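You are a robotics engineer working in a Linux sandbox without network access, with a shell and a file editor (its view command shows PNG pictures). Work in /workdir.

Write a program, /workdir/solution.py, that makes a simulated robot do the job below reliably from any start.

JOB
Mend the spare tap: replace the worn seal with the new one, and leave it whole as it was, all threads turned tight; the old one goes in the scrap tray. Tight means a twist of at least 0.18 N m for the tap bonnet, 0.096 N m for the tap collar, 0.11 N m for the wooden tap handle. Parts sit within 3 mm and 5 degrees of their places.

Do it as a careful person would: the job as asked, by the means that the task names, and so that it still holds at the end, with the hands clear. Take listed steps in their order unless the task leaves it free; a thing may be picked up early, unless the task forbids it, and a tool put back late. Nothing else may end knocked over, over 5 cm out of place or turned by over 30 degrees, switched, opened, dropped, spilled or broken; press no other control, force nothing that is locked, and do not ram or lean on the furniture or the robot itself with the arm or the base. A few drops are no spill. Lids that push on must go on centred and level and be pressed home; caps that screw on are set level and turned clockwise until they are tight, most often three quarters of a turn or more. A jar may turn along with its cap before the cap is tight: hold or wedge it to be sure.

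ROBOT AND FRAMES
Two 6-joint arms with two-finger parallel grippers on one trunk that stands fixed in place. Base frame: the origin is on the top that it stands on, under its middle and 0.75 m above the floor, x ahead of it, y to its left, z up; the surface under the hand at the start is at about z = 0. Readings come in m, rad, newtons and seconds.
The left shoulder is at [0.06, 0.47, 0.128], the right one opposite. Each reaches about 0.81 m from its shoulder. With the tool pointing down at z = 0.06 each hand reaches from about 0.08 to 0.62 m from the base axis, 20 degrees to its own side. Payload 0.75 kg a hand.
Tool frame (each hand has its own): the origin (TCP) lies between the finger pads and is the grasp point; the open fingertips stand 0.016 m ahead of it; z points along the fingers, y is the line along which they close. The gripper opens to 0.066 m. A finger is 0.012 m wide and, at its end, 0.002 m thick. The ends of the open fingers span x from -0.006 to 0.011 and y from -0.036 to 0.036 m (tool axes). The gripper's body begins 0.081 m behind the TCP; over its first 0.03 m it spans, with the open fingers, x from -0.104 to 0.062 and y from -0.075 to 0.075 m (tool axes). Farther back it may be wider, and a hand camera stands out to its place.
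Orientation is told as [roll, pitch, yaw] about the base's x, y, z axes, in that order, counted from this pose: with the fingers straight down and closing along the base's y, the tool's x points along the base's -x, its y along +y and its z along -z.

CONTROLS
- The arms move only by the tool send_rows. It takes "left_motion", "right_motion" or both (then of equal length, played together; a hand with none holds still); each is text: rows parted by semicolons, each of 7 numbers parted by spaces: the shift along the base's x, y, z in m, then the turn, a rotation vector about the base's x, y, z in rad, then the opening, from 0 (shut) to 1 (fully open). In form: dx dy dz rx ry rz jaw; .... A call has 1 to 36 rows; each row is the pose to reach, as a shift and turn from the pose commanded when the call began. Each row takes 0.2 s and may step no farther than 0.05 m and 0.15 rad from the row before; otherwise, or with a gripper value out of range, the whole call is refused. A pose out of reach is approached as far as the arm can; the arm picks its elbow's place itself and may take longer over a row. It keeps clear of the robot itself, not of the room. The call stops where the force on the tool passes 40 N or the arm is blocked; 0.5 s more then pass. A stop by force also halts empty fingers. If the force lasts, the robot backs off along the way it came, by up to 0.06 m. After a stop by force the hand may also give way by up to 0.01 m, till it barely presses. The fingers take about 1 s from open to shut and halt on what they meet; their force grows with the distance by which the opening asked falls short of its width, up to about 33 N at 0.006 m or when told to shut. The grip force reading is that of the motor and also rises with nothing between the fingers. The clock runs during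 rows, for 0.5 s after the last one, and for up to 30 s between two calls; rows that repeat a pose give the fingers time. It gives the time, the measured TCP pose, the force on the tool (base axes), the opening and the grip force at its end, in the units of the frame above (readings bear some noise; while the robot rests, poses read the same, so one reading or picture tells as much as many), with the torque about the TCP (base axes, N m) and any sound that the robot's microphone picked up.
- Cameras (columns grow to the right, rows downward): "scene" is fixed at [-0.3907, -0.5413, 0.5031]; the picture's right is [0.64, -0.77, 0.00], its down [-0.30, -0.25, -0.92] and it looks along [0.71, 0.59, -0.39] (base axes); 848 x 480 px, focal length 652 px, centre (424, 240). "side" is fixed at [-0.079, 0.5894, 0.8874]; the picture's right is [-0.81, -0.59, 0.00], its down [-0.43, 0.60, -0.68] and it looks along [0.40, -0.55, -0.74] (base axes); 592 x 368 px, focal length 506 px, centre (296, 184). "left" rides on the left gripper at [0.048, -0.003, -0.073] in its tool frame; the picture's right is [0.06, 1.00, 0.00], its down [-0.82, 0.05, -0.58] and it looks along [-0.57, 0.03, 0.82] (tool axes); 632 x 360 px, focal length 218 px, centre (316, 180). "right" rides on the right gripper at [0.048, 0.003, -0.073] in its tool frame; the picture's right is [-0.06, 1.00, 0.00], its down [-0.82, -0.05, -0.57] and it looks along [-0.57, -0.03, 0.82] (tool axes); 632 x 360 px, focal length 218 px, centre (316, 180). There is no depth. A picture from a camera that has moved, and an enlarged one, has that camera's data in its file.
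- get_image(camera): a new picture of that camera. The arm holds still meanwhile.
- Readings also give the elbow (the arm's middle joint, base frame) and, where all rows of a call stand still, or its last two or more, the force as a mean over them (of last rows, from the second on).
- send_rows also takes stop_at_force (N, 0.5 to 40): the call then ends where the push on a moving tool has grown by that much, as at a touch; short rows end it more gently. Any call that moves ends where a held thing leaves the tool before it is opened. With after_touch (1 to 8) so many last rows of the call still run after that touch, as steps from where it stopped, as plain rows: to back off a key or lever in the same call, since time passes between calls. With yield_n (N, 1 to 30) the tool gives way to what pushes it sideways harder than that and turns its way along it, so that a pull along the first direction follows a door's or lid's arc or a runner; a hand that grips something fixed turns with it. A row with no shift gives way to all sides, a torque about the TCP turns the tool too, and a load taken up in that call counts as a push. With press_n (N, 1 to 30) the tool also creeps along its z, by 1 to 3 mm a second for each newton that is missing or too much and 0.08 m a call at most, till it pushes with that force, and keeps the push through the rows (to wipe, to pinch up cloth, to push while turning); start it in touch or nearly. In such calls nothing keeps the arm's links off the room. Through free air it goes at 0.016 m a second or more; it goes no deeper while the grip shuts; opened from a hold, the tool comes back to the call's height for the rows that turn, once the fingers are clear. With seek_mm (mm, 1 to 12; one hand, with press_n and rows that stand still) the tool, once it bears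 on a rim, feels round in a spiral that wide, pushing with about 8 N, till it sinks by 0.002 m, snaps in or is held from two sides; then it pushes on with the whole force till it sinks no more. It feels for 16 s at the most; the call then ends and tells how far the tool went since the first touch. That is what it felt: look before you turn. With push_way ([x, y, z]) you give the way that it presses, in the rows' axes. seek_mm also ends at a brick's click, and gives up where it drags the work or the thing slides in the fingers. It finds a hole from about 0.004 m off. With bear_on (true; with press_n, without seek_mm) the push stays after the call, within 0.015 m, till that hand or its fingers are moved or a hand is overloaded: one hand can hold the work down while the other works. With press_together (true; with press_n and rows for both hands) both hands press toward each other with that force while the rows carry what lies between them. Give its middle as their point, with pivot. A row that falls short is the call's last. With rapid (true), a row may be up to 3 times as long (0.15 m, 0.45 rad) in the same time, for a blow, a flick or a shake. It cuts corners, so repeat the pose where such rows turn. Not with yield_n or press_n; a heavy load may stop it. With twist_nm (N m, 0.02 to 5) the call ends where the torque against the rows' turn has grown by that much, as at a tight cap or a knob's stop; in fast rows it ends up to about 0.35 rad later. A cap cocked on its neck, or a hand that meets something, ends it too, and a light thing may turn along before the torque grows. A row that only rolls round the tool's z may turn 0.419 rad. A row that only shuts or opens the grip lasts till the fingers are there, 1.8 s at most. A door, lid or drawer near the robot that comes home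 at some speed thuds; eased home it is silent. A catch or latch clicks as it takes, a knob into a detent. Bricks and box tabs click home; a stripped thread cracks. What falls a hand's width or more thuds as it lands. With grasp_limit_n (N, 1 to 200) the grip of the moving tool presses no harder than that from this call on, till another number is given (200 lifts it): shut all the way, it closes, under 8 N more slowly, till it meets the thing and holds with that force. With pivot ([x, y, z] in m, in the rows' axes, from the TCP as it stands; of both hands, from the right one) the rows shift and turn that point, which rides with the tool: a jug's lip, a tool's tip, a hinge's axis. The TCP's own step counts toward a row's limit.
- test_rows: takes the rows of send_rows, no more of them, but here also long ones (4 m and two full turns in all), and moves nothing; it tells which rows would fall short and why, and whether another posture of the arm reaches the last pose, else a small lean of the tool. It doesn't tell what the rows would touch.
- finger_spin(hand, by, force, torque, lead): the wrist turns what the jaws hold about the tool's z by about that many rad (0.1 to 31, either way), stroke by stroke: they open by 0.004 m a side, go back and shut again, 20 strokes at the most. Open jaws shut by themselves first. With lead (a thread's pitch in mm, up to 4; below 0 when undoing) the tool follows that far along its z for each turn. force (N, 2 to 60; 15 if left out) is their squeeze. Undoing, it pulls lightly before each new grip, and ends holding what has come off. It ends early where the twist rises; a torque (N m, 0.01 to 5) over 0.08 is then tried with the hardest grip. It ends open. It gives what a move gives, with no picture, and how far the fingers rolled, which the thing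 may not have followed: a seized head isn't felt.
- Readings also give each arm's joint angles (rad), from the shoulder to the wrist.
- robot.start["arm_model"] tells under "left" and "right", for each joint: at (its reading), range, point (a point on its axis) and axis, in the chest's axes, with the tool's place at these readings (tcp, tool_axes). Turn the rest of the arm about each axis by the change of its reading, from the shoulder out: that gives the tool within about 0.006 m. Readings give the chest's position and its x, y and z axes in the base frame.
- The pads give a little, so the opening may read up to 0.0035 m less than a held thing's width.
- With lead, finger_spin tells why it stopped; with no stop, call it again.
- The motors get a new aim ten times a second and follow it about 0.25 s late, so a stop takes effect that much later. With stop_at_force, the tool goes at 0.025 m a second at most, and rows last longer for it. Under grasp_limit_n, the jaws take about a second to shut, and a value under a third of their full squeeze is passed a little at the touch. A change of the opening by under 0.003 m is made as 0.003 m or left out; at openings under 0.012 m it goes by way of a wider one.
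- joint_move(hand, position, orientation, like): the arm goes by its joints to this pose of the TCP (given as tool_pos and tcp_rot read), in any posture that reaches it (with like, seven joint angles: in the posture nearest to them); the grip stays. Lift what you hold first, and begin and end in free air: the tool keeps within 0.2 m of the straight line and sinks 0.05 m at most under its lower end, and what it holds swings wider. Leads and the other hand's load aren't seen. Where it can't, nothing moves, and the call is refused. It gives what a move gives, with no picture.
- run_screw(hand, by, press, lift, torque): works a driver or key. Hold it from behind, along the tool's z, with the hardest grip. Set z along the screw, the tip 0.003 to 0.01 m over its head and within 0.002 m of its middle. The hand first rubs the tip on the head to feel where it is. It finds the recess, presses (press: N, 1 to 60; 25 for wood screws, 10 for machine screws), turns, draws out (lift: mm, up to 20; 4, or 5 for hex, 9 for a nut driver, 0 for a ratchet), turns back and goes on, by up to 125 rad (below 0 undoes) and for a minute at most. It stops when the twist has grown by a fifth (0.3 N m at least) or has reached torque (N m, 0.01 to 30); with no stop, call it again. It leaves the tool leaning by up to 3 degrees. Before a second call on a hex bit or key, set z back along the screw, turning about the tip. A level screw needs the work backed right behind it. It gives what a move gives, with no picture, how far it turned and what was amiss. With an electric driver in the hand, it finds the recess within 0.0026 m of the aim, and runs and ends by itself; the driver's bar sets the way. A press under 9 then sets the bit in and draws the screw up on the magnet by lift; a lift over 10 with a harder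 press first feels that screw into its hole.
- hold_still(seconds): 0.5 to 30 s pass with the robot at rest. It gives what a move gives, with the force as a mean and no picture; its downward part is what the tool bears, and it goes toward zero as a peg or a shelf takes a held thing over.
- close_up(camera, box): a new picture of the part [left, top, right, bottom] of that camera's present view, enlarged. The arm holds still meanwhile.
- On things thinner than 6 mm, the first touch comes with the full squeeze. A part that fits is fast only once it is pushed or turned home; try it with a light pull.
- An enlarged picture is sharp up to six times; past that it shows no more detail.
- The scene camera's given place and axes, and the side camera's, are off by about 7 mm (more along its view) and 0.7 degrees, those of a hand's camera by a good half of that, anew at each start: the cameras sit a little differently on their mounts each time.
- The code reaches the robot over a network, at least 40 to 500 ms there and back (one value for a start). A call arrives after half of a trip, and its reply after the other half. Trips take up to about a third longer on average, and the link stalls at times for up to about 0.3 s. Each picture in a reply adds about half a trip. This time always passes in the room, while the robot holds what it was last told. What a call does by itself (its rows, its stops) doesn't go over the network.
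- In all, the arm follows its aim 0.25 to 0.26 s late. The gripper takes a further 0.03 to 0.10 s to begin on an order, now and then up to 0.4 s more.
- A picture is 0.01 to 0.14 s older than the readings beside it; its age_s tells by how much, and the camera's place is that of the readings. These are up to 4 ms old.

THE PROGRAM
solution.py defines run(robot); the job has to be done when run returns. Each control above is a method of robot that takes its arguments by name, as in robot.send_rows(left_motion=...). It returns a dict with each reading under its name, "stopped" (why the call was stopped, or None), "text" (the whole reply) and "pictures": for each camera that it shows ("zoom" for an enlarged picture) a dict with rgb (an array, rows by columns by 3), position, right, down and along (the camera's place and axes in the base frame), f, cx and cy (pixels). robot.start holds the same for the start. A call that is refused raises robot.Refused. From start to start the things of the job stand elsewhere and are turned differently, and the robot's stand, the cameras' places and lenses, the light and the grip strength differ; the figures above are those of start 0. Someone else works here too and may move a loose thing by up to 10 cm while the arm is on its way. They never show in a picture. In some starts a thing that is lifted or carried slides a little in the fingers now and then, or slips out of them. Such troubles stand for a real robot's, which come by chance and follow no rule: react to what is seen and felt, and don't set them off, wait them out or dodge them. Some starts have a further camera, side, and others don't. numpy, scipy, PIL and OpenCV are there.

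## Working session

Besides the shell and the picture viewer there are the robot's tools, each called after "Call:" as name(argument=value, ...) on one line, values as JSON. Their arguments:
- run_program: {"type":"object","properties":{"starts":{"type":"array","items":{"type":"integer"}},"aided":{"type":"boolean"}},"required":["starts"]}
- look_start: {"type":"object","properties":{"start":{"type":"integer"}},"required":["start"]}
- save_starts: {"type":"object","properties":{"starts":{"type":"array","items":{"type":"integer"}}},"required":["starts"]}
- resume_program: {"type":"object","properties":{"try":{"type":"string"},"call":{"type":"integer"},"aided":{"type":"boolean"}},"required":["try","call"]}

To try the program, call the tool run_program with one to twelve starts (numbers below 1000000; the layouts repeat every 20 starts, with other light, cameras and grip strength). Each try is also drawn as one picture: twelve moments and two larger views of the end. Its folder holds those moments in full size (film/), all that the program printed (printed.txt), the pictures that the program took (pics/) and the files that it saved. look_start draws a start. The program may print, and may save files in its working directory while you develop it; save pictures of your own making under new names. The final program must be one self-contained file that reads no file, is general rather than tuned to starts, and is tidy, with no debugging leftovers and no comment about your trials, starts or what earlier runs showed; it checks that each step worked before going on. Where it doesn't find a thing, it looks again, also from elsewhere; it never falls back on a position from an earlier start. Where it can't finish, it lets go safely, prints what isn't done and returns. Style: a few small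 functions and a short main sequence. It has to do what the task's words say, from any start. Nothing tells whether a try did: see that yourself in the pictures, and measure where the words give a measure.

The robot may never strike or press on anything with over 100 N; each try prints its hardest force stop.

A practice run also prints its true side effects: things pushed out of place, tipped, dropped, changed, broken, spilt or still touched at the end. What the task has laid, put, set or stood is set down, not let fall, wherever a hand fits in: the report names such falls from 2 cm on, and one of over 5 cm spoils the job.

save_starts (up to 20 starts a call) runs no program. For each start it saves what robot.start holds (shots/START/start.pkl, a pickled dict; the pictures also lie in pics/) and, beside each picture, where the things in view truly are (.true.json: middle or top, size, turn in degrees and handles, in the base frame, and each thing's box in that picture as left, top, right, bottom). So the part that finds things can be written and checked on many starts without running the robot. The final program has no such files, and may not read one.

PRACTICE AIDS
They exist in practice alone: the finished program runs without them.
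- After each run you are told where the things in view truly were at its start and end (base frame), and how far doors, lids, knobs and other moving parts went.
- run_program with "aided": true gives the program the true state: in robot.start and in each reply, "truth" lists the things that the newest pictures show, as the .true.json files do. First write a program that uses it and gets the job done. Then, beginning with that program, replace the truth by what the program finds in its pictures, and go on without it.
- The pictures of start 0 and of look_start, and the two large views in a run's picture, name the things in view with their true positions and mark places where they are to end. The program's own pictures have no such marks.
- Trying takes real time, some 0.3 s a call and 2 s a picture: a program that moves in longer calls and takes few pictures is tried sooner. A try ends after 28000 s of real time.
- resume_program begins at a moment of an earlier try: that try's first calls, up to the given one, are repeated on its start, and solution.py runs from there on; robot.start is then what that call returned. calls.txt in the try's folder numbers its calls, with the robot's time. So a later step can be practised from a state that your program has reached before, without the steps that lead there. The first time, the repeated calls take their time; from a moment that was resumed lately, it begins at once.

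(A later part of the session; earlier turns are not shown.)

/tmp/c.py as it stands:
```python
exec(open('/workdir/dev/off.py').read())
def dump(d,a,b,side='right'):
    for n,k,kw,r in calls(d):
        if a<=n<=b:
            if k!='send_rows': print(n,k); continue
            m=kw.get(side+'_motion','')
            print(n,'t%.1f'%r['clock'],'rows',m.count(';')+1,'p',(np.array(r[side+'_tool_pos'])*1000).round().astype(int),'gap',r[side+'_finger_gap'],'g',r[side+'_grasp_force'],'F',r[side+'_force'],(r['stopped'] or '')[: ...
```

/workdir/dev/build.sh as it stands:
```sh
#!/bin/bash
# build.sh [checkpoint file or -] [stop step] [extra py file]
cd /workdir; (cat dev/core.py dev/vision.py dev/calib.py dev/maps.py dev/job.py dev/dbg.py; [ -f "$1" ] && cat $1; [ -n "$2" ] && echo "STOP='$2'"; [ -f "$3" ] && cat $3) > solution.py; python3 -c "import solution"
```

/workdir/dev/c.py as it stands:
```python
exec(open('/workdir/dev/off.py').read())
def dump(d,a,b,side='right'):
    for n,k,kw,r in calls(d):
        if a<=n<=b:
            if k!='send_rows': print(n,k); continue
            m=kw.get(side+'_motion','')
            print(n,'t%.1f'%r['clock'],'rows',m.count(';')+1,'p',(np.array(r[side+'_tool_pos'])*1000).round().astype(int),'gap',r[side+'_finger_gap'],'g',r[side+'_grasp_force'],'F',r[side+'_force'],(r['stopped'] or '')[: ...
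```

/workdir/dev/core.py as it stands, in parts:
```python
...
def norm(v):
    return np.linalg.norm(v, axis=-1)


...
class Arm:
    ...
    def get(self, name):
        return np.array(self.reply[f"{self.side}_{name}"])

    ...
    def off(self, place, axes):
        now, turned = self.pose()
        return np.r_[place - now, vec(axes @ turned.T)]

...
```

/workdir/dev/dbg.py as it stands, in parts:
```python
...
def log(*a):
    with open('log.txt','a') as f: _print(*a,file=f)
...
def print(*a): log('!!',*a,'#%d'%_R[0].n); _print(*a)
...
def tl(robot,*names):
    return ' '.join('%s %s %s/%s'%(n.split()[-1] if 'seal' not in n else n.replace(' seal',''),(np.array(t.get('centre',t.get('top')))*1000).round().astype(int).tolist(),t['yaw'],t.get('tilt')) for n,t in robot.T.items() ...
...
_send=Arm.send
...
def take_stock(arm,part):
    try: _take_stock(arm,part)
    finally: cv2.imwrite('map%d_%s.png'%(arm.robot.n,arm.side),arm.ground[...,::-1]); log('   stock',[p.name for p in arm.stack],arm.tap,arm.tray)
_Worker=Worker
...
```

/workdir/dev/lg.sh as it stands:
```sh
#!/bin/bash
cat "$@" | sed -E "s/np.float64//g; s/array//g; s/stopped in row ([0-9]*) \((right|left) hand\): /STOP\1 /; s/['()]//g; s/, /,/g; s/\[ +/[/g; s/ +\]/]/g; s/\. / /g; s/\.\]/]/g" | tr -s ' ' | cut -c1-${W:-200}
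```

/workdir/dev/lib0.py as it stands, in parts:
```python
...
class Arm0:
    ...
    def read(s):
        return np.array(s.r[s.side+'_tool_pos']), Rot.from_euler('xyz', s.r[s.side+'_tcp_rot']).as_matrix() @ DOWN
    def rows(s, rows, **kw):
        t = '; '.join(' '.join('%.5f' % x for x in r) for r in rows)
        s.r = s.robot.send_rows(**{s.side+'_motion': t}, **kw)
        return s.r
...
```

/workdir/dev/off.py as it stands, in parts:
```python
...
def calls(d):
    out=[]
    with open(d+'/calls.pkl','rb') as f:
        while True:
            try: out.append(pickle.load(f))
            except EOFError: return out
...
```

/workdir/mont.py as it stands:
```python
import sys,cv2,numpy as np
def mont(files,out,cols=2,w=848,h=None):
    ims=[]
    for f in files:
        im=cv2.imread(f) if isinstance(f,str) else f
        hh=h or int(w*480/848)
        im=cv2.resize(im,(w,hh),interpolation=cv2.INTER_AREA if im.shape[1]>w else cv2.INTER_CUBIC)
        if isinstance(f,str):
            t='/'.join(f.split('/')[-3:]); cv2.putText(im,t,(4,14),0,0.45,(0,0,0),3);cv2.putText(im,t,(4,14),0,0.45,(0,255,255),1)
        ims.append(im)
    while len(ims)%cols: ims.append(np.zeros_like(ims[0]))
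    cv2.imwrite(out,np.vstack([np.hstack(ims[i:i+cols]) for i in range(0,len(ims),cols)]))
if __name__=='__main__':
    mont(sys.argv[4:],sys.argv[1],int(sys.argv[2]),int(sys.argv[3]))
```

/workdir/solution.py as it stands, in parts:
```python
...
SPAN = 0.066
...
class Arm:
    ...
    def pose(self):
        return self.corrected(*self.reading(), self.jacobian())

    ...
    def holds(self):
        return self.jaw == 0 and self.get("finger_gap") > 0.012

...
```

View /workdir/runs/031_start104/film.png

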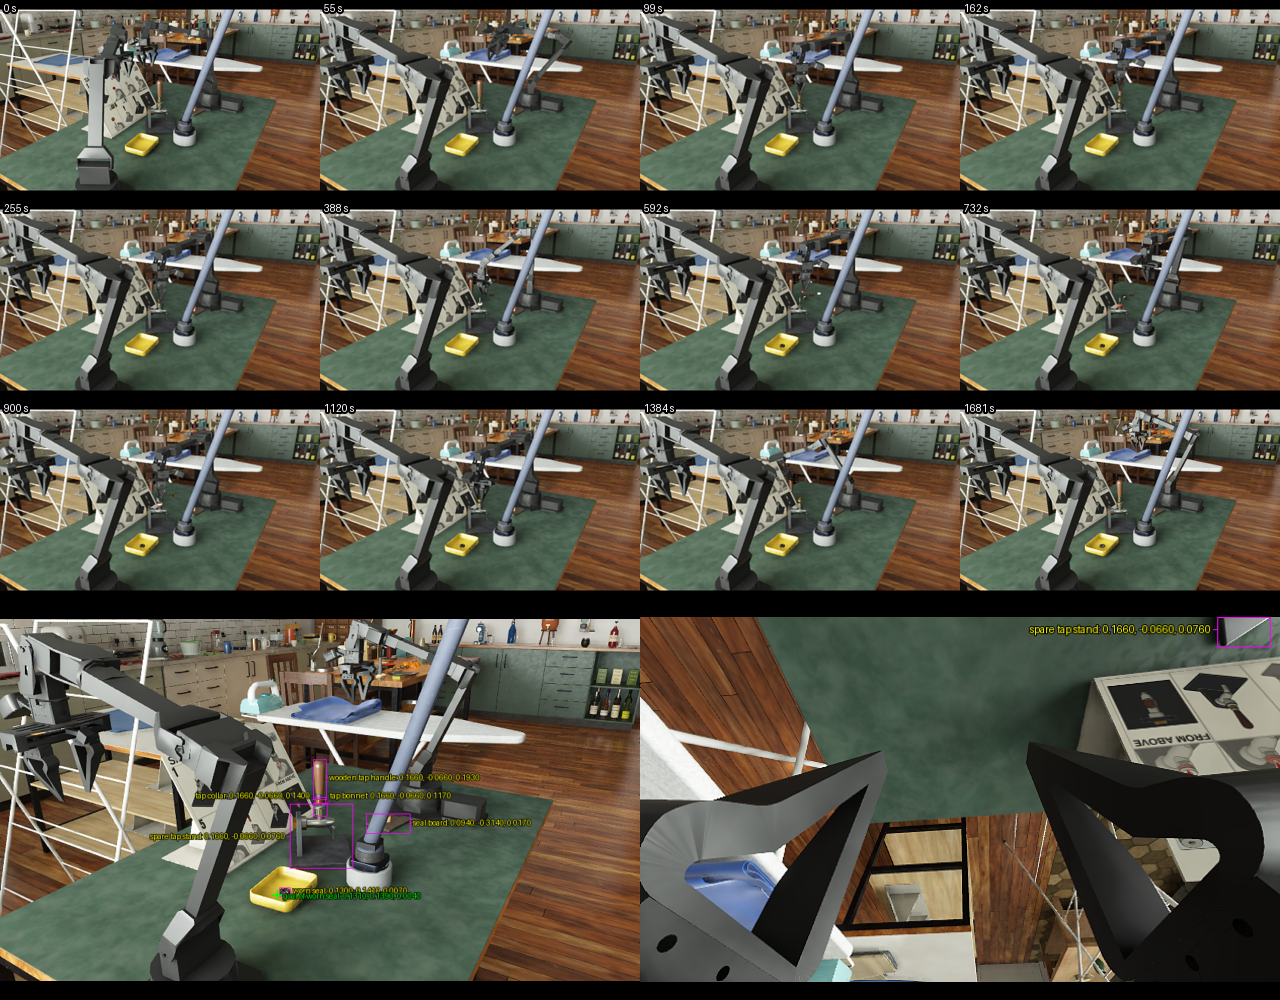

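```bash
cd /workdir; python3 - <<'E'
exec(open('/workdir/dev/c.py').read())
d='runs/031_start104'
for a,b in((632,637),(984,990),(1062,1068),(1189,1195)): dump(d,a,b); print()
E
W=170 dev/lg.sh runs/031_start104/log.txt | awk '/#1068/{f=1} f&&n++<150' | grep -v "sweep" | cut -c1-170 | sed -n 1,110p
```

```text
632 t723.6 rows 1 p [ 377 -564   27] gap 0.0213 g 32.4 F [0.8, -0.2, -2.8]  
633 t724.4 rows 1 p [ 377 -563   30] gap 0.0213 g 32.9 F [1.5, -0.9, -1.7]  
634 t726.2 rows 6 p [ 379 -564  203] gap 0.0213 g 32.9 F [0.4, -0.1, -1.8]  
635 t727.5 rows 3 p [ 379 -564  204] gap 0.0213 g 33.1 F [1.8, 0.1, -1.7]  
636 t728.7 rows 3 p [ 299 -542  211] gap 0.0213 g 32.9 F [2.7, -0.9, 0.8]  
637 t731.9 rows 12 p [ 114 -242  205] gap 0.0 g 25.5 F [-0.3, -1.4, -1.5] stopped in row 12 (right hand): the held thing left the tool; the commanded pose is now the measured one heard: thud

984 t1163.0 rows 1 p [ 492 -481   54] gap 0.0207 g 33.0 F [2.1, 0.2, -3.1]  
985 t1163.9 rows 1 p [ 490 -482   54] gap 0.0207 g 32.6 F [-3.2, -0.6, -0.5]  
986 t1164.7 rows 1 p [ 492 -482   54] gap 0.0207 g 33.2 F [-1.3, 0.0, 0.4]  
987 t1165.5 rows 1 p [ 492 -483   53] gap 0.0207 g 33.3 F [-0.4, 0.0, -0.1]  
988 t1167.4 rows 6 p [ 495 -483  191] gap 0.0207 g 33.1 F [0.6, 0.2, -2.7]  
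989 t1169.4 rows 7 p [ 308 -482  221] gap 0.0207 g 33.2 F [3.2, 0.0, 0.3]  
990 t1171.0 rows 11 p [ 225 -379  219] gap 0.0 g 24.5 F [2.8, 1.3, 1.4] stopped in row 5 (right hand): the held thing left the tool; the commanded pose is now the measured one heard: thud

1062 t1269.2 rows 1 p [ 277 -224   28] gap 0.0279 g 33.5 F [-0.6, -1.0, 0.5]  
1063 t1270.0 rows 1 p [ 277 -223   29] gap 0.0279 g 32.7 F [0.6, 1.1, -1.9]  
1064 t1270.8 rows 1 p [ 277 -223   31] gap 0.0279 g 33.4 F [0.3, -0.1, -2.5]  
1065 t1271.7 rows 1 p [ 277 -223   35] gap 0.0279 g 33.0 F [0.3, 0.2, -2.6]  
1066 t1272.5 rows 1 p [ 277 -222   38] gap 0.0279 g 33.2 F [0.7, 1.9, -3.6]  
1067 t1273.3 rows 1 p [ 277 -223   40] gap 0.0279 g 33.0 F [1.0, 1.1, -3.2]  
1068 t1275.2 rows 5 p [ 244 -169  142] gap 0.0 g 26.0 F [-0.1, 0.4, -1.6] stopped in row 5 (right hand): the held thing left the tool; the commanded pose is now the measured one 

1189 t1418.7 rows 1 p [ 489 -480   42] gap 0.0207 g 32.8 F [0.4, 0.0, -3.1]  
1190 t1419.5 rows 1 p [ 491 -480   46] gap 0.0207 g 33.2 F [2.9, -0.1, -1.2]  
1191 t1420.3 rows 1 p [ 491 -479   50] gap 0.0207 g 32.8 F [0.4, 0.0, -2.4]  
1192 t1421.2 rows 1 p [ 491 -479   51] gap 0.0207 g 33.2 F [0.9, 0.6, -3.6]  
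1193 t1423.0 rows 6 p [ 497 -479  204] gap 0.0207 g 32.9 F [0.8, 0.3, -2.8]  
1194 t1425.0 rows 7 p [ 309 -479  222] gap 0.0207 g 32.8 F [1.7, -0.5, 0.5]  
1195 t1426.9 rows 11 p [ 208 -357  217] gap 0.0 g 23.9 F [1.8, 1.3, 0.6] stopped in row 6 (right hand): the held thing left the tool; the commanded pose is now the measured one heard: thud

 follow<rise<cheapest #1068 p [235.8 -164.2 135.8] t [16 -25.6] gap 0.0 F [-0.1 0.4 -1.6] T 0.04 q6 2.31 STOP5 the held thing left the tool; the comma
!! handle: the held thing left the tool #1068
 grip<let_go<let_go #1069 p [235.6 -164 136] t [15.9 -25.5] gap 64.5 F [-0.1 -1.1 -0.5] T 0.06 q6 2.31 
 follow<rise<travel #1070 p [217.6 -134.4 195.8] t [16 -25.4] gap 64.5 F [-1 -2.8 -2] T 0.02 q6 2.26 
 follow<travel<home #1071 p [168.1 -235.6 323.2] t [-2.4 5.1] gap 64.5 F [0 1 -1.2] T -0.02 q6 -0.05 
 follow<travel<home #1072 p [319 -468.6 322.9] t [0.5 0.1] gap 64.5 F [-1.6 -0.1 -1.8] T -0.02 q6 -0.04 
 follow<travel<home #1073 p [286.2 -471.7 320.4] t [0.3 0.1] gap 64.5 F [3 0.9 2.2] T -0.02 q6 -0.03 
 overlook<find_tap<take_stock #1103 p [284.5 -311.8 320.9] t [-17.6 46.3] gap 64.5 F [0.1 -0.2 0.1] T -0.11 q6 -0.76 
 overlook<find_tap<take_stock #1105 p [192 -233.5 309.8] t [-11.2 41.8] gap 64.5 F [1.5 2 2.1] T 0.07 q6 -0.60 
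 fit v243 find_tap [164.4 -62 -0.9] d [0.8 -0.7 2.1] s 0.54 tool [88.1 -112.7 400] 
 fit v245 find_tap [164.5 -63.2 0] d [1 -2 3.1] s 0.28 tool [88.3 -112.4 398.5] 
 fit v247 find_tap [164.8 -64.9 145.5] d [0.4 -3 -1.8] s 0.04 tool [28.5 -2.3 324.5] 
 stock [new seal,washer,bonnet,collar] [0.1644 -0.062 -0.003] None
 follow<travel<home #1107 p [172.7 -250.9 310.3] t [-1.8 -0.6] gap 64.5 F [-0.8 -1.9 -2.5] T -0.03 q6 -0.03 
 follow<travel<home #1108 p [319.9 -466 319] t [-0.7 -0.2] gap 64.5 F [-1.3 0.9 -2.2] T -0.03 q6 -0.01 
 follow<travel<home #1109 p [285.4 -470.2 321] t [0.4 -0.2] gap 64.5 F [2.2 0.6 1.4] T 0.04 q6 -0.02 
 overlook<find_loose<pick #1110 p [253 -422.1 317.2] t [4.8 32.1] gap 64.5 F [1.9 0.2 1.5] T -0.07 q6 -0.95 
 overlook<find_loose<pick #1112 p [207.6 -341.2 309.6] t [6.3 23.6] gap 64.5 F [0.9 -0.2 2.6] T 0.02 q6 -0.44 
 fit v249 stance [301.4 -163.1 31.1] d [31.4 58.9 19.1] s 0.27 tool [-48.7 24.4 385.3] 
 fit v251 stance [182.8 -166.3 24.2] d [-40.7 55.7 4.7] s 0.22 tool [41.3 101.7 379.7] [57.1 4.6]
 fit v253 stance [173.7 -171.6 17.6] d [-51.4 62.4 -1.9] s 0.29 tool [53.7 102.3 381.3] [52.9 12.4]
 fit v255 stance [291.9 -287 27.3] d [62.1 -41.8 7.8] s 0.30 tool [26.5 -48.1 317.8] [47.5 30.6]
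 fit v257 stance [181.8 -190.4 56.9] d [-55.3 64.5 37.4] s 0.28 tool [40.7 99.1 339.2] [34.1 35.5]
 fit v259 stance [278.1 -215 32.1] d [31.3 47.3 12.6] s 0.19 tool [-4.5 8.4 353.3] [19.3 53.6]
 fit v261 stance [277.5 -215 33.2] d [19.5 51.9 13.7] s 0.25 tool [-4.5 9.1 352.3] [23 51.9]
 fit v263 stance [316.2 -241.8 43.4] d [46.2 26.7 23.9] s 0.42 tool [-22.4 -30.7 331.9] [7 55.4]
 fit v265 stance [297.2 -285.3 22.4] d [15.2 -18.4 2.9] s 0.42 tool [23.8 -52.5 323.1] [-16.7 54.7]
 fit v267 stance [303.2 -280.3 13.6] d [9.9 -18 -5.9] s 0.47 tool [20.7 -56.6 333.7] [-28.8 49.3]
 fit v269 stance [316.8 -289 5.5] d [13.9 -34.1 -14] s 0.29 tool [19.1 -74.4 336.5] [-34.8 45.5]
 fit v271 stance [321.7 -280.8 7.8] d [11.4 -35.5 -11.7] s 0.18 tool [10.2 -71.8 339.7] [-44.9 35.6]
 fit v273 stance [287.6 -176 21.7] d [-27.3 58.1 2.2] s 0.15 tool [-27.7 22.5 384.6] [-55 15.7]
 fit v275 stance [370.5 -268.5 3.9] d [54 -46.5 -15.6] s 0.20 tool [-29.8 -99.2 353.7] [-56.7 -8.2]
 fit v277 stance [253.2 -151 32.6] d [-61.7 59 13.1] s 0.19 tool [-21.2 65.8 387] [-53.7 -14]
 fit v279 stance [364.4 -247.9 15.5] d [54.1 -49.1 -4] s 0.21 tool [-41.6 -77.8 355.3] [-51.7 -24]
 fit v281 stance [253.4 -128.4 6.1] d [-49.5 60.8 -13.4] s 0.25 tool [-21.8 70.2 421.6] [-40.1 -40.9]
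 fit v283 stance [230.6 -123.7 12.6] d [-62.6 58 -6.9] s 0.22 tool [-10.9 91.2 417.1] [-24.6 -51.7]
 fit v285 stance [314.5 -121.7 13.3] d [32.5 55.4 -6.2] s 0.24 tool [-72.6 34.8 424.3] [-19.4 -53.9]
 fit v287 stance [307.3 -174.4 10.3] d [37.3 1.1 -9.2] s 0.35 tool [-37.7 5.6 396.5] [-7 -56.1]
 fit v289 stance [263.8 -201.5 9] d [5.8 -24.4 -10.5] s 0.66 tool [8.7 18.2 378.8] [21 -53]
 fit v291 stance [264 -201.1 8] d [17.2 -19.4 -11.5] s 0.66 tool [8.8 18 379.8] [21.1 -52.9]
 fit v293 stance [252.1 -206.4 -2.4] d [15 -17.3 -21.9] s 0.37 tool [24.8 19.1 384.4] [29.4 -47.6]
 fit v295 stance [223.3 -134.5 2.5] d [-6.5 64.3 -17] s 0.16 tool [4.7 85.9 418.7] [45.2 -33.6]
 fit v297 stance [193.6 -153.2 12] d [-31.5 56.8 -7.5] s 0.15 tool [31.9 98 397.9] [53.3 -18.8]
 fit v299 stance [263.1 -202.3 10.6] d [-0.7 -0.8 1.6] s 0.68 tool [8.9 18.8 376.9] [21.6 -52.8]
 grip<approach<pick #1115 p [207.7 -340.8 308.2] t [6.5 23.4] gap 64.5 F [0.4 0.4 1.4] T 0.0 q6 -0.44 
 follow<travel<approach #1116 p [243.9 -304.8 202] t [-1.5 -0.1] gap 64.5 F [-0.3 -1.2 0.2] T 0.02 q6 -0.03 
 follow<travel<approach #1117 p [264.2 -327.6 201] t [-0.7 -0.6] gap 64.5 F [-0.2 -0.8 -0.6] T 0.01 q6 -0.03 
 follow<travel<approach #1118 p [305.7 -400.7 210.9] t [-8.7 37] gap 64.5 F [-2.6 0.6 -0.9] T -0.06 q6 -2.22 
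 follow<travel<approach #1119 p [297.2 -398.2 164.9] t [-13.5 34.3] gap 64.5 F [-0.7 -0.8 1] T 0.02 q6 -2.27 
 follow<travel<approach #1120 p [264.8 -329.9 69] t [-13.9 33.5] gap 64.5 F [-0.5 -0.7 0.7] T 0.06 q6 -2.29 
 fit v300 approach [264 -202 8.4] d [1 0.3 -2.2] s 0.67 tool [-54.9 -46.1 122.2] 
 approach<pick<pick #1123 p [299.4 -300.3 52.3] t [-14.8 34.2] gap 64.5 F [-2.4 -1.7 0.4] T 0.06 q6 -2.29 
 fit v302 approach [264 -201.4 7.8] d [-0 0.6 -0.5] s 0.64 tool [-51.3 -4.7 102.3] 
 settle<approach<pick #1125 p [304.4 -299.4 54.1] t [-14.2 34.2] gap 64.5 F [-0.9 -0.6 -0.5] T 0.02 q6 -2.29 
 slide<approach<pick #1126 p [303.5 -295.7 51.1] t [-14.1 34.2] gap 64.5 F [0.5 -0.5 1.7] T 0.08 q6 -2.30 
 slide<approach<pick #1127 p [300.6 -293 46.3] t [-14 34.1] gap 64.5 F [0.8 -0.2 1.7] T 0.07 q6 -2.30 
 slide<approach<pick #1128 p [300.2 -290 41.5] t [-14 34] gap 64.5 F [1.3 0.1 1.5] T 0.07 q6 -2.30 
 slide<approach<pick #1129 p [298.9 -285.9 37.9] t [-14 34.4] gap 64.5 F [0.8 0.1 1.7] T 0.06 q6 -2.33 
 slide<approach<pick #1130 p [296.5 -283 32.9] t [-14.1 34.2] gap 64.5 F [0.3 -0.1 2.1] T 0.07 q6 -2.34 
 slide<approach<pick #1131 p [295.9 -278.8 29.6] t [-14.1 34.1] gap 64.5 F [0.8 -0.5 1.7] T 0.07 q6 -2.33 
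 slide<approach<pick #1132 p [295.9 -277.6 26.4] t [-13.8 34.1] gap 64.5 F [1 -0.3 1.3] T 0.08 q6 -2.34 
 grip<clasp<pick #1133 p [295.3 -277.6 25.9] t [-13.8 34.1] gap 39.4 F [0.9 -0.6 1.1] T 0.07 q6 -2.34 
 settle<centre<clasp #1134 p [295.2 -276.8 24.9] t [-13.7 34.2] gap 39.4 F [0.7 0.7 -0.2] T 0.13 q6 -2.35 
 settle<centre<clasp #1135 p [294.8 -276.8 24.6] t [-13.6 34.2] gap 39.6 F [2.9 -0.2 -0.5] T 0.04 q6 -2.35 
 settle<centre<clasp #1136 p [294.3 -275.8 24.2] t [-13.6 34.1] gap 39.4 F [2.3 -0.9 0] T 0.09 q6 -2.34 
 fit v303 centre [263.1 -201.7 7.1] d [-0.9 -0.3 -0.7] s 0.57 tool [-51.2 1.6 64.1] 
 grip<clasp<pick #1138 p [293.7 -275.2 23.3] t [-13.5 33.9] gap 28.4 F [1.5 -0.2 -0.6] T 0.02 q6 -2.34 
 relax<clasp<pick #1139 p [293.7 -275.2 23.3] t [-13.5 33.9] gap 28.4 F [-0.9 -0.1 -0.4] T 0.0 q6 -2.34 
 slide<pick<pick #1140 p [294.5 -275 25.5] t [-13.8 34] gap 28.4 F [0.3 -0.1 -4.5] T -0.06 q6 -2.34 
 slide<pick<pick #1141 p [294.1 -276 29.5] t [-13.9 34.3] gap 28.4 F [0.1 -0.6 -3] T -0.05 q6 -2.34 
 slide<pick<pick #1142 p [293.5 -275.9 32.5] t [-14 34.3] gap 28.4 F [-0.2 0 -3.8] T -0.07 q6 -2.33 
 slide<pick<pick #1143 p [294.2 -276.4 35.6] t [-13.9 34.2] gap 28.4 F [0.6 0 -4.5] T -0.09 q6 -2.31 
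 picked stand [166,-66,76] -55.0/0 handle [277,-252,26] 31.0/85
 follow<rise<cheapest #1144 p [325 -342.8 127] t [-14.2 34.9] gap 28.2 F [0.2 0.7 -2.1] T -0.09 q6 -2.23 
 follow<rise<cheapest #1145 p [324.4 -347.2 206] t [-14.3 34.6] gap 28.2 F [1.1 0.1 -1.9] T -0.07 q6 -2.07 
 follow<travel<set_down #1149 p [278.9 -363.5 205.4] t [-3.4 3.8] gap 28.2 F [-2.3 -0.9 -1.6] T 0.0 q6 -0.09 
 follow<travel<set_down #1150 p [312.1 -464.6 203.8] t [-0.5 0.1] gap 28.2 F [-2.7 0.1 -1.4] T -0.03 q6 -0.03 
 follow<travel<set_down #1151 p [520.3 -414.6 196.5] t [-11.7 -37.4] gap 28.2 F [-6.6 -2.5 -1.5] T 0.09 q6 -1.11 
 follow<travel<set_down #1152 p [518.4 -409.2 180.7] t [-14.9 -38.2] gap 28.2 F [-5.5 -2.1 -3.3] T 0.1 q6 -1.06 
 follow<travel<set_down #1153 p [494.1 -460.6 110.7] t [-16.6 -38] gap 28.2 F [6 2.1 -1.7] T 0.0 q6 -0.91 
 fit v304 in_hand [481.8 -469.9 28.8] d [-6.4 -0.6 -1.3] s 0.61 tool [-50.1 6.1 66.1] [6.8 1.9]
 settle<set_down<park #1155 p [498.7 -465.7 98.8] t [-14.6 -35.9] gap 28.2 F [5.8 1.4 -1.3] T -0.05 q6 -0.90 
 settle<set_down<park #1156 p [499.8 -466.9 94.8] t [-14.2 -35.7] gap 28.2 F [3.9 0.8 -1.1] T -0.05 q6 -0.90 
 touch_down<set_down<park #1157 p [499.9 -467 84] t [-13.5 -35.5] gap 28.2 F [2.3 1.2 2.4] T -0.03 q6 -0.88 STOP14 the force on the tool changed by as mu
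 touch_down<set_down<park #1158 p [499.4 -466.9 84.1] t [-13.7 -35.5] gap 28.2 F [-0.3 0.1 1.2] T 0.02 q6 -0.89 STOP6 the force on the tool changed by as muc
 grip<set_down<park #1159 p [499.3 -467.1 84.2] t [-13.7 -35.4] gap 43.1 F [-2 -0.3 0.4] T 0.06 q6 -0.89 
 grip<set_down<park #1160 p [499.3 -467.1 85.3] t [-13.8 -35.5] gap 64.2 F [-4 -1.7 0.2] T 0.05 q6 -0.89 
 fit v305 set_down [492.5 -469.9 0.8] d [-2.2 2.5 0.8] s 0.79 tool [-51.8 6.5 66.7] 
 follow<rise<cheapest #1162 p [532.9 -395.3 175.4] t [-13.1 -35.9] gap 64.2 F [-6.5 -1.7 -1.3] T 0.01 q6 -1.08 
 follow<rise<cheapest #1163 p [531.1 -395.6 189.1] t [-13.4 -36] gap 64.2 F [-4.3 -3 -2] T 0.06 q6 -1.11 right hand out of reach,approached as far as the arm can: r
 grip<approach<pick #1165 p [531.1 -395.6 189.2] t [-13.5 -36] gap 64.2 F [-4.1 -1.9 -1.4] T 0.1 q6 -1.11 
 follow<rise<travel #1166 p [530.6 -394.6 189.5] t [-13.5 -36] gap 64.2 F [-5.4 -1.9 -2.6] T 0.08 q6 -1.11 right hand out of reach,approached as far as the arm can: r
 follow<rise<travel #1167 p [530.1 -393.4 190.1] t [-13.3 -36.1] gap 64.2 F [4.2 1.5 0.8] T -0.04 q6 -1.11 right hand out of reach,approached as far as the arm can: r
 follow<travel<approach #1168 p [306.5 -424.3 216.9] t [-2.1 2] gap 64.2 F [1.8 1 2.1] T -0.01 q6 -0.00 
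 follow<travel<approach #1169 p [310.5 -470 206] t [0.3 0.5] gap 64.2 F [2.6 -0.1 1.4] T -0.02 q6 -0.03 
 follow<travel<approach #1170 p [443.4 -471.2 203.4] t [0.4 -0.2] gap 64.2 F [-2.9 0.1 -0.5] T 0.01 q6 -0.02 
 follow<travel<approach #1171 p [446.9 -470.7 130.7] t [0.4 -0.2] gap 64.2 F [0.5 -0.1 1.2] T 0.0 q6 -0.01 
 follow<travel<approach #1172 p [446.4 -468.9 125.1] t [-0.1 -0.2] gap 64.2 F [0.1 -0.1 1.1] T -0.03 q6 -0.02 
 fit v306 approach [490.9 -469.2 1.3] d [-1.6 0.7 0.5] s 0.75 tool [-44.8 -0.2 124] 
 approach<pick<pick #1175 p [444.3 -469 71.9] t [-0.1 -0.1] gap 64.2 F [0.6 0.1 1.2] T -0.02 q6 -0.02 
 fit v308 approach [492.2 -469.2 0] d [1.3 -0.1 -1.3] s 0.75 tool [-48 -0.1 71.2] 
 settle<approach<pick #1177 p [445.2 -469.1 45.9] t [-0.1 -0.1] gap 64.2 F [0.1 0.4 1.8] T 0.0 q6 -0.02 
 settle<approach<pick #1178 p [445.9 -469.5 41.4] t [0 -0.1] gap 64.2 F [0.2 0 1.7] T -0.06 q6 -0.02 
 approach<pick<pick #1179 p [492.5 -468.2 36.5] t [-0.3 0.4] gap 64.2 F [-4.2 -0.6 0.3] T -0.02 q6 -0.03 
 grip<clasp<pick #1180 p [493.3 -468.4 36.5] t [-0.2 0.4] gap 39.2 F [-0.4 0.5 0.9] T 0.0 q6 -0.03 
 settle<centre<clasp #1181 p [495.6 -469.4 39.7] t [-0.1 0.1] gap 39.2 F [-2.9 0.2 -0.7] T 0.01 q6 -0.03 
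 settle<centre<clasp #1182 p [496.3 -469.1 41.1] t [-0.1 0.1] gap 39.2 F [-3.1 0.3 -0.9] T -0.01 q6 -0.03 
 settle<centre<clasp #1183 p [495.4 -470.2 39.8] t [-0.1 -0.2] gap 39.2 F [3.3 0 0.8] T 0.0 q6 -0.02 
 settle<centre<clasp #1184 p [495.2 -469.9 39.7] t [-0.2 -0.1] gap 39.2 F [0.9 -0.8 -0.5] T 0.01 q6 -0.02 
 fit v309 centre [491.5 -469.3 0.6] d [-0.7 -0.1 0.5] s 0.74 tool [3.6 0.6 39.4] 
```

```bash
cd /workdir; python3 - <<'E'
exec(open('/workdir/dev/off.py').read())
for d in sorted(glob.glob('runs/02[3-9]*')+glob.glob('runs/031*')):
    try: C=calls(d)
    except Exception: continue
    T={}; prev={}; t0={}; dist={}
    for n,k,kw,r in C:
        T.update({t['name']:t for t in r.get('truth',[])})
        if k!='send_rows': continue
        s='left' if 'left_motion' in kw else 'right'
        m=kw[s+'_motion']; jaw=float(m.split()[-1]); p=np.array(r[s+'_tool_pos']); g=r[s+'_finger_gap']
        if s in prev and prev[s][1]>.012 and prev[s][2]==0 and jaw==0:
            dist[s]+=norm(p-prev[s][0])
            if g<.012:
                st=T.get('spare tap stand',{}).get('centre',[0,0,0])
                print(d[5:],n,s,'gap %.1f'%(prev[s][1]*1e3),'held %.0fs %.2fm'%(r['clock']-t0[s],dist[s]),'rows',m.count(';')+1,(r['stopped'] or '')[8:18],'z %.3f'%p[2],'to tap %.3f'%norm((p-st)[:2]),'moved %.3f'%norm(p-prev[s][0]))
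        else: t0[s]=r['clock']; dist[s]=0
        prev[s]=p,g,jaw
E
```

```text
023_start18 697 right gap 22.0 held 8s 0.18m rows 6 in row 6 ( z 0.201 to tap 0.387 moved 0.169
023_start19 226 right gap 21.9 held 18s 0.54m rows 9 in row 9 ( z 0.205 to tap 0.429 moved 0.244
026_start100 185 right gap 22.1 held 16s 0.22m rows 6 in row 6 ( z 0.219 to tap 0.160 moved 0.158
026_start103 129 right gap 20.5 held 19s 0.61m rows 7 in row 6 ( z 0.204 to tap 0.470 moved 0.143
026_start109 338 right gap 21.0 held 23s 0.70m rows 5 in row 5 ( z 0.060 to tap 0.384 moved 0.147
027_start103 198 right gap 22.0 held 23s 0.65m rows 5 in row 5 ( z 0.066 to tap 0.406 moved 0.137
027_start103 768 right gap 31.7 held 4s 0.01m rows 16 in row 11  z 0.122 to tap 0.027 moved 0.009
027_start103 1213 right gap 22.0 held 10s 0.27m rows 3 in row 3 ( z 0.207 to tap 0.410 moved 0.086
027_start113 314 right gap 21.0 held 2s 0.00m rows 1 in row 1 ( z 0.143 to tap 0.009 moved 0.002
027_start116 468 right gap 20.7 held 9s 0.17m rows 6 in row 1 ( z 0.206 to tap 0.192 moved 0.006
027_start116 543 right gap 16.7 held 15s 0.55m rows 7 in row 7 ( z 0.203 to tap 0.033 moved 0.002
027_start117 125 right gap 20.5 held 19s 0.82m rows 5 in row 5 ( z 0.111 to tap 0.568 moved 0.090
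027_start117 273 right gap 22.8 held 10s 0.02m rows 1 in row 1 ( z 0.171 to tap 0.008 moved 0.001
027_start118 539 right gap 21.1 held 11s 0.51m rows 11 in row 11  z 0.202 to tap 0.133 moved 0.311
031_start104 637 right gap 21.3 held 12s 0.63m rows 12 in row 12  z 0.205 to tap 0.183 moved 0.353
031_start104 990 right gap 20.7 held 13s 0.48m rows 11 in row 5 ( z 0.219 to tap 0.319 moved 0.132
031_start104 1068 right gap 27.9 held 7s 0.13m rows 5 in row 5 ( z 0.142 to tap 0.130 moved 0.120
031_start104 1195 right gap 20.7 held 11s 0.51m rows 11 in row 6 ( z 0.217 to tap 0.294 moved 0.159
```

```bash
cd /workdir; cat > dev/fault.py <<'E'

NEAR,ANY=0.4,0.25
_plan={}
def FAULT(arm,w,rows):
    if not arm.holds() or not w.startswith('follow') or arm.tap is None: return
    if 'rng' not in _plan: _plan['rng']=np.random.default_rng(int(arm.robot.start['pictures']['scene']['position'][0]*1e5)%9973+arm.robot.n)
    rng=_plan['rng']; key=(_step[0],arm.attempt)
    if key not in _plan:
        u=rng.random()*(1 if arm.attempt==0 else 1e3)
        _plan[key]=['near',rng.uniform(.025,.13)] if u<NEAR else ['any',rng.uniform(.1,.7)] if u<NEAR+ANY else ['none',0]
    plan=_plan[key]; p=arm.pose()[0]; last=p
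    for k,row in enumerate(rows):
        q=p+row[:3]; a,b=norm((last-arm.tap)[:2]),norm((q-arm.tap)[:2])
        if plan[0]=='any': plan[1]-=norm(q-last)
        if plan[0]=='any' and plan[1]<0 or plan[0]=='near' and (a-plan[1])*(b-plan[1])<0:
            log('!! FAULT',plan,'to tap %.3f z %.3f'%(b,q[2])); plan[0]='none'
            jaw=(arm.get('finger_gap')+0.012)/SPAN; rs=list(rows[:k+2])+[rows[min(k+1,len(rows)-1)]]
            arm.motion=lambda rows:{arm.side+'_motion':'; '.join(' '.join('%.5f'%v for v in(*r,0 if i<k else jaw)) for i,r in enumerate(rows))}
            arm.jaw=jaw
            try: _send(arm,rs)
            finally: del arm.motion
            arm.jaw=0; _send(arm,[np.zeros(6)]*3)
            return
        last=q
E
python3 - <<'E'
s=open('/workdir/dev/dbg.py').read()
s=s.replace("log('   stock',[p.name for p in arm.stack],arm.tap,arm.tray)","log('   stock',len(arm.stack),arm.tap,'facing',None if arm.facing is None else round(np.degrees(np.arctan2(arm.facing[1,0],arm.facing[0,0]))-90),tl(arm.robot,'stand',part.name))")
open('/workdir/dev/dbg.py','w').write(s)
E
dev/build.sh - "" dev/fault.py; tail -5 solution.py
```

```text
            try: _send(arm,rs)
            finally: del arm.motion
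            arm.jaw=0; _send(arm,[np.zeros(6)]*3)
            return
        last=q
```

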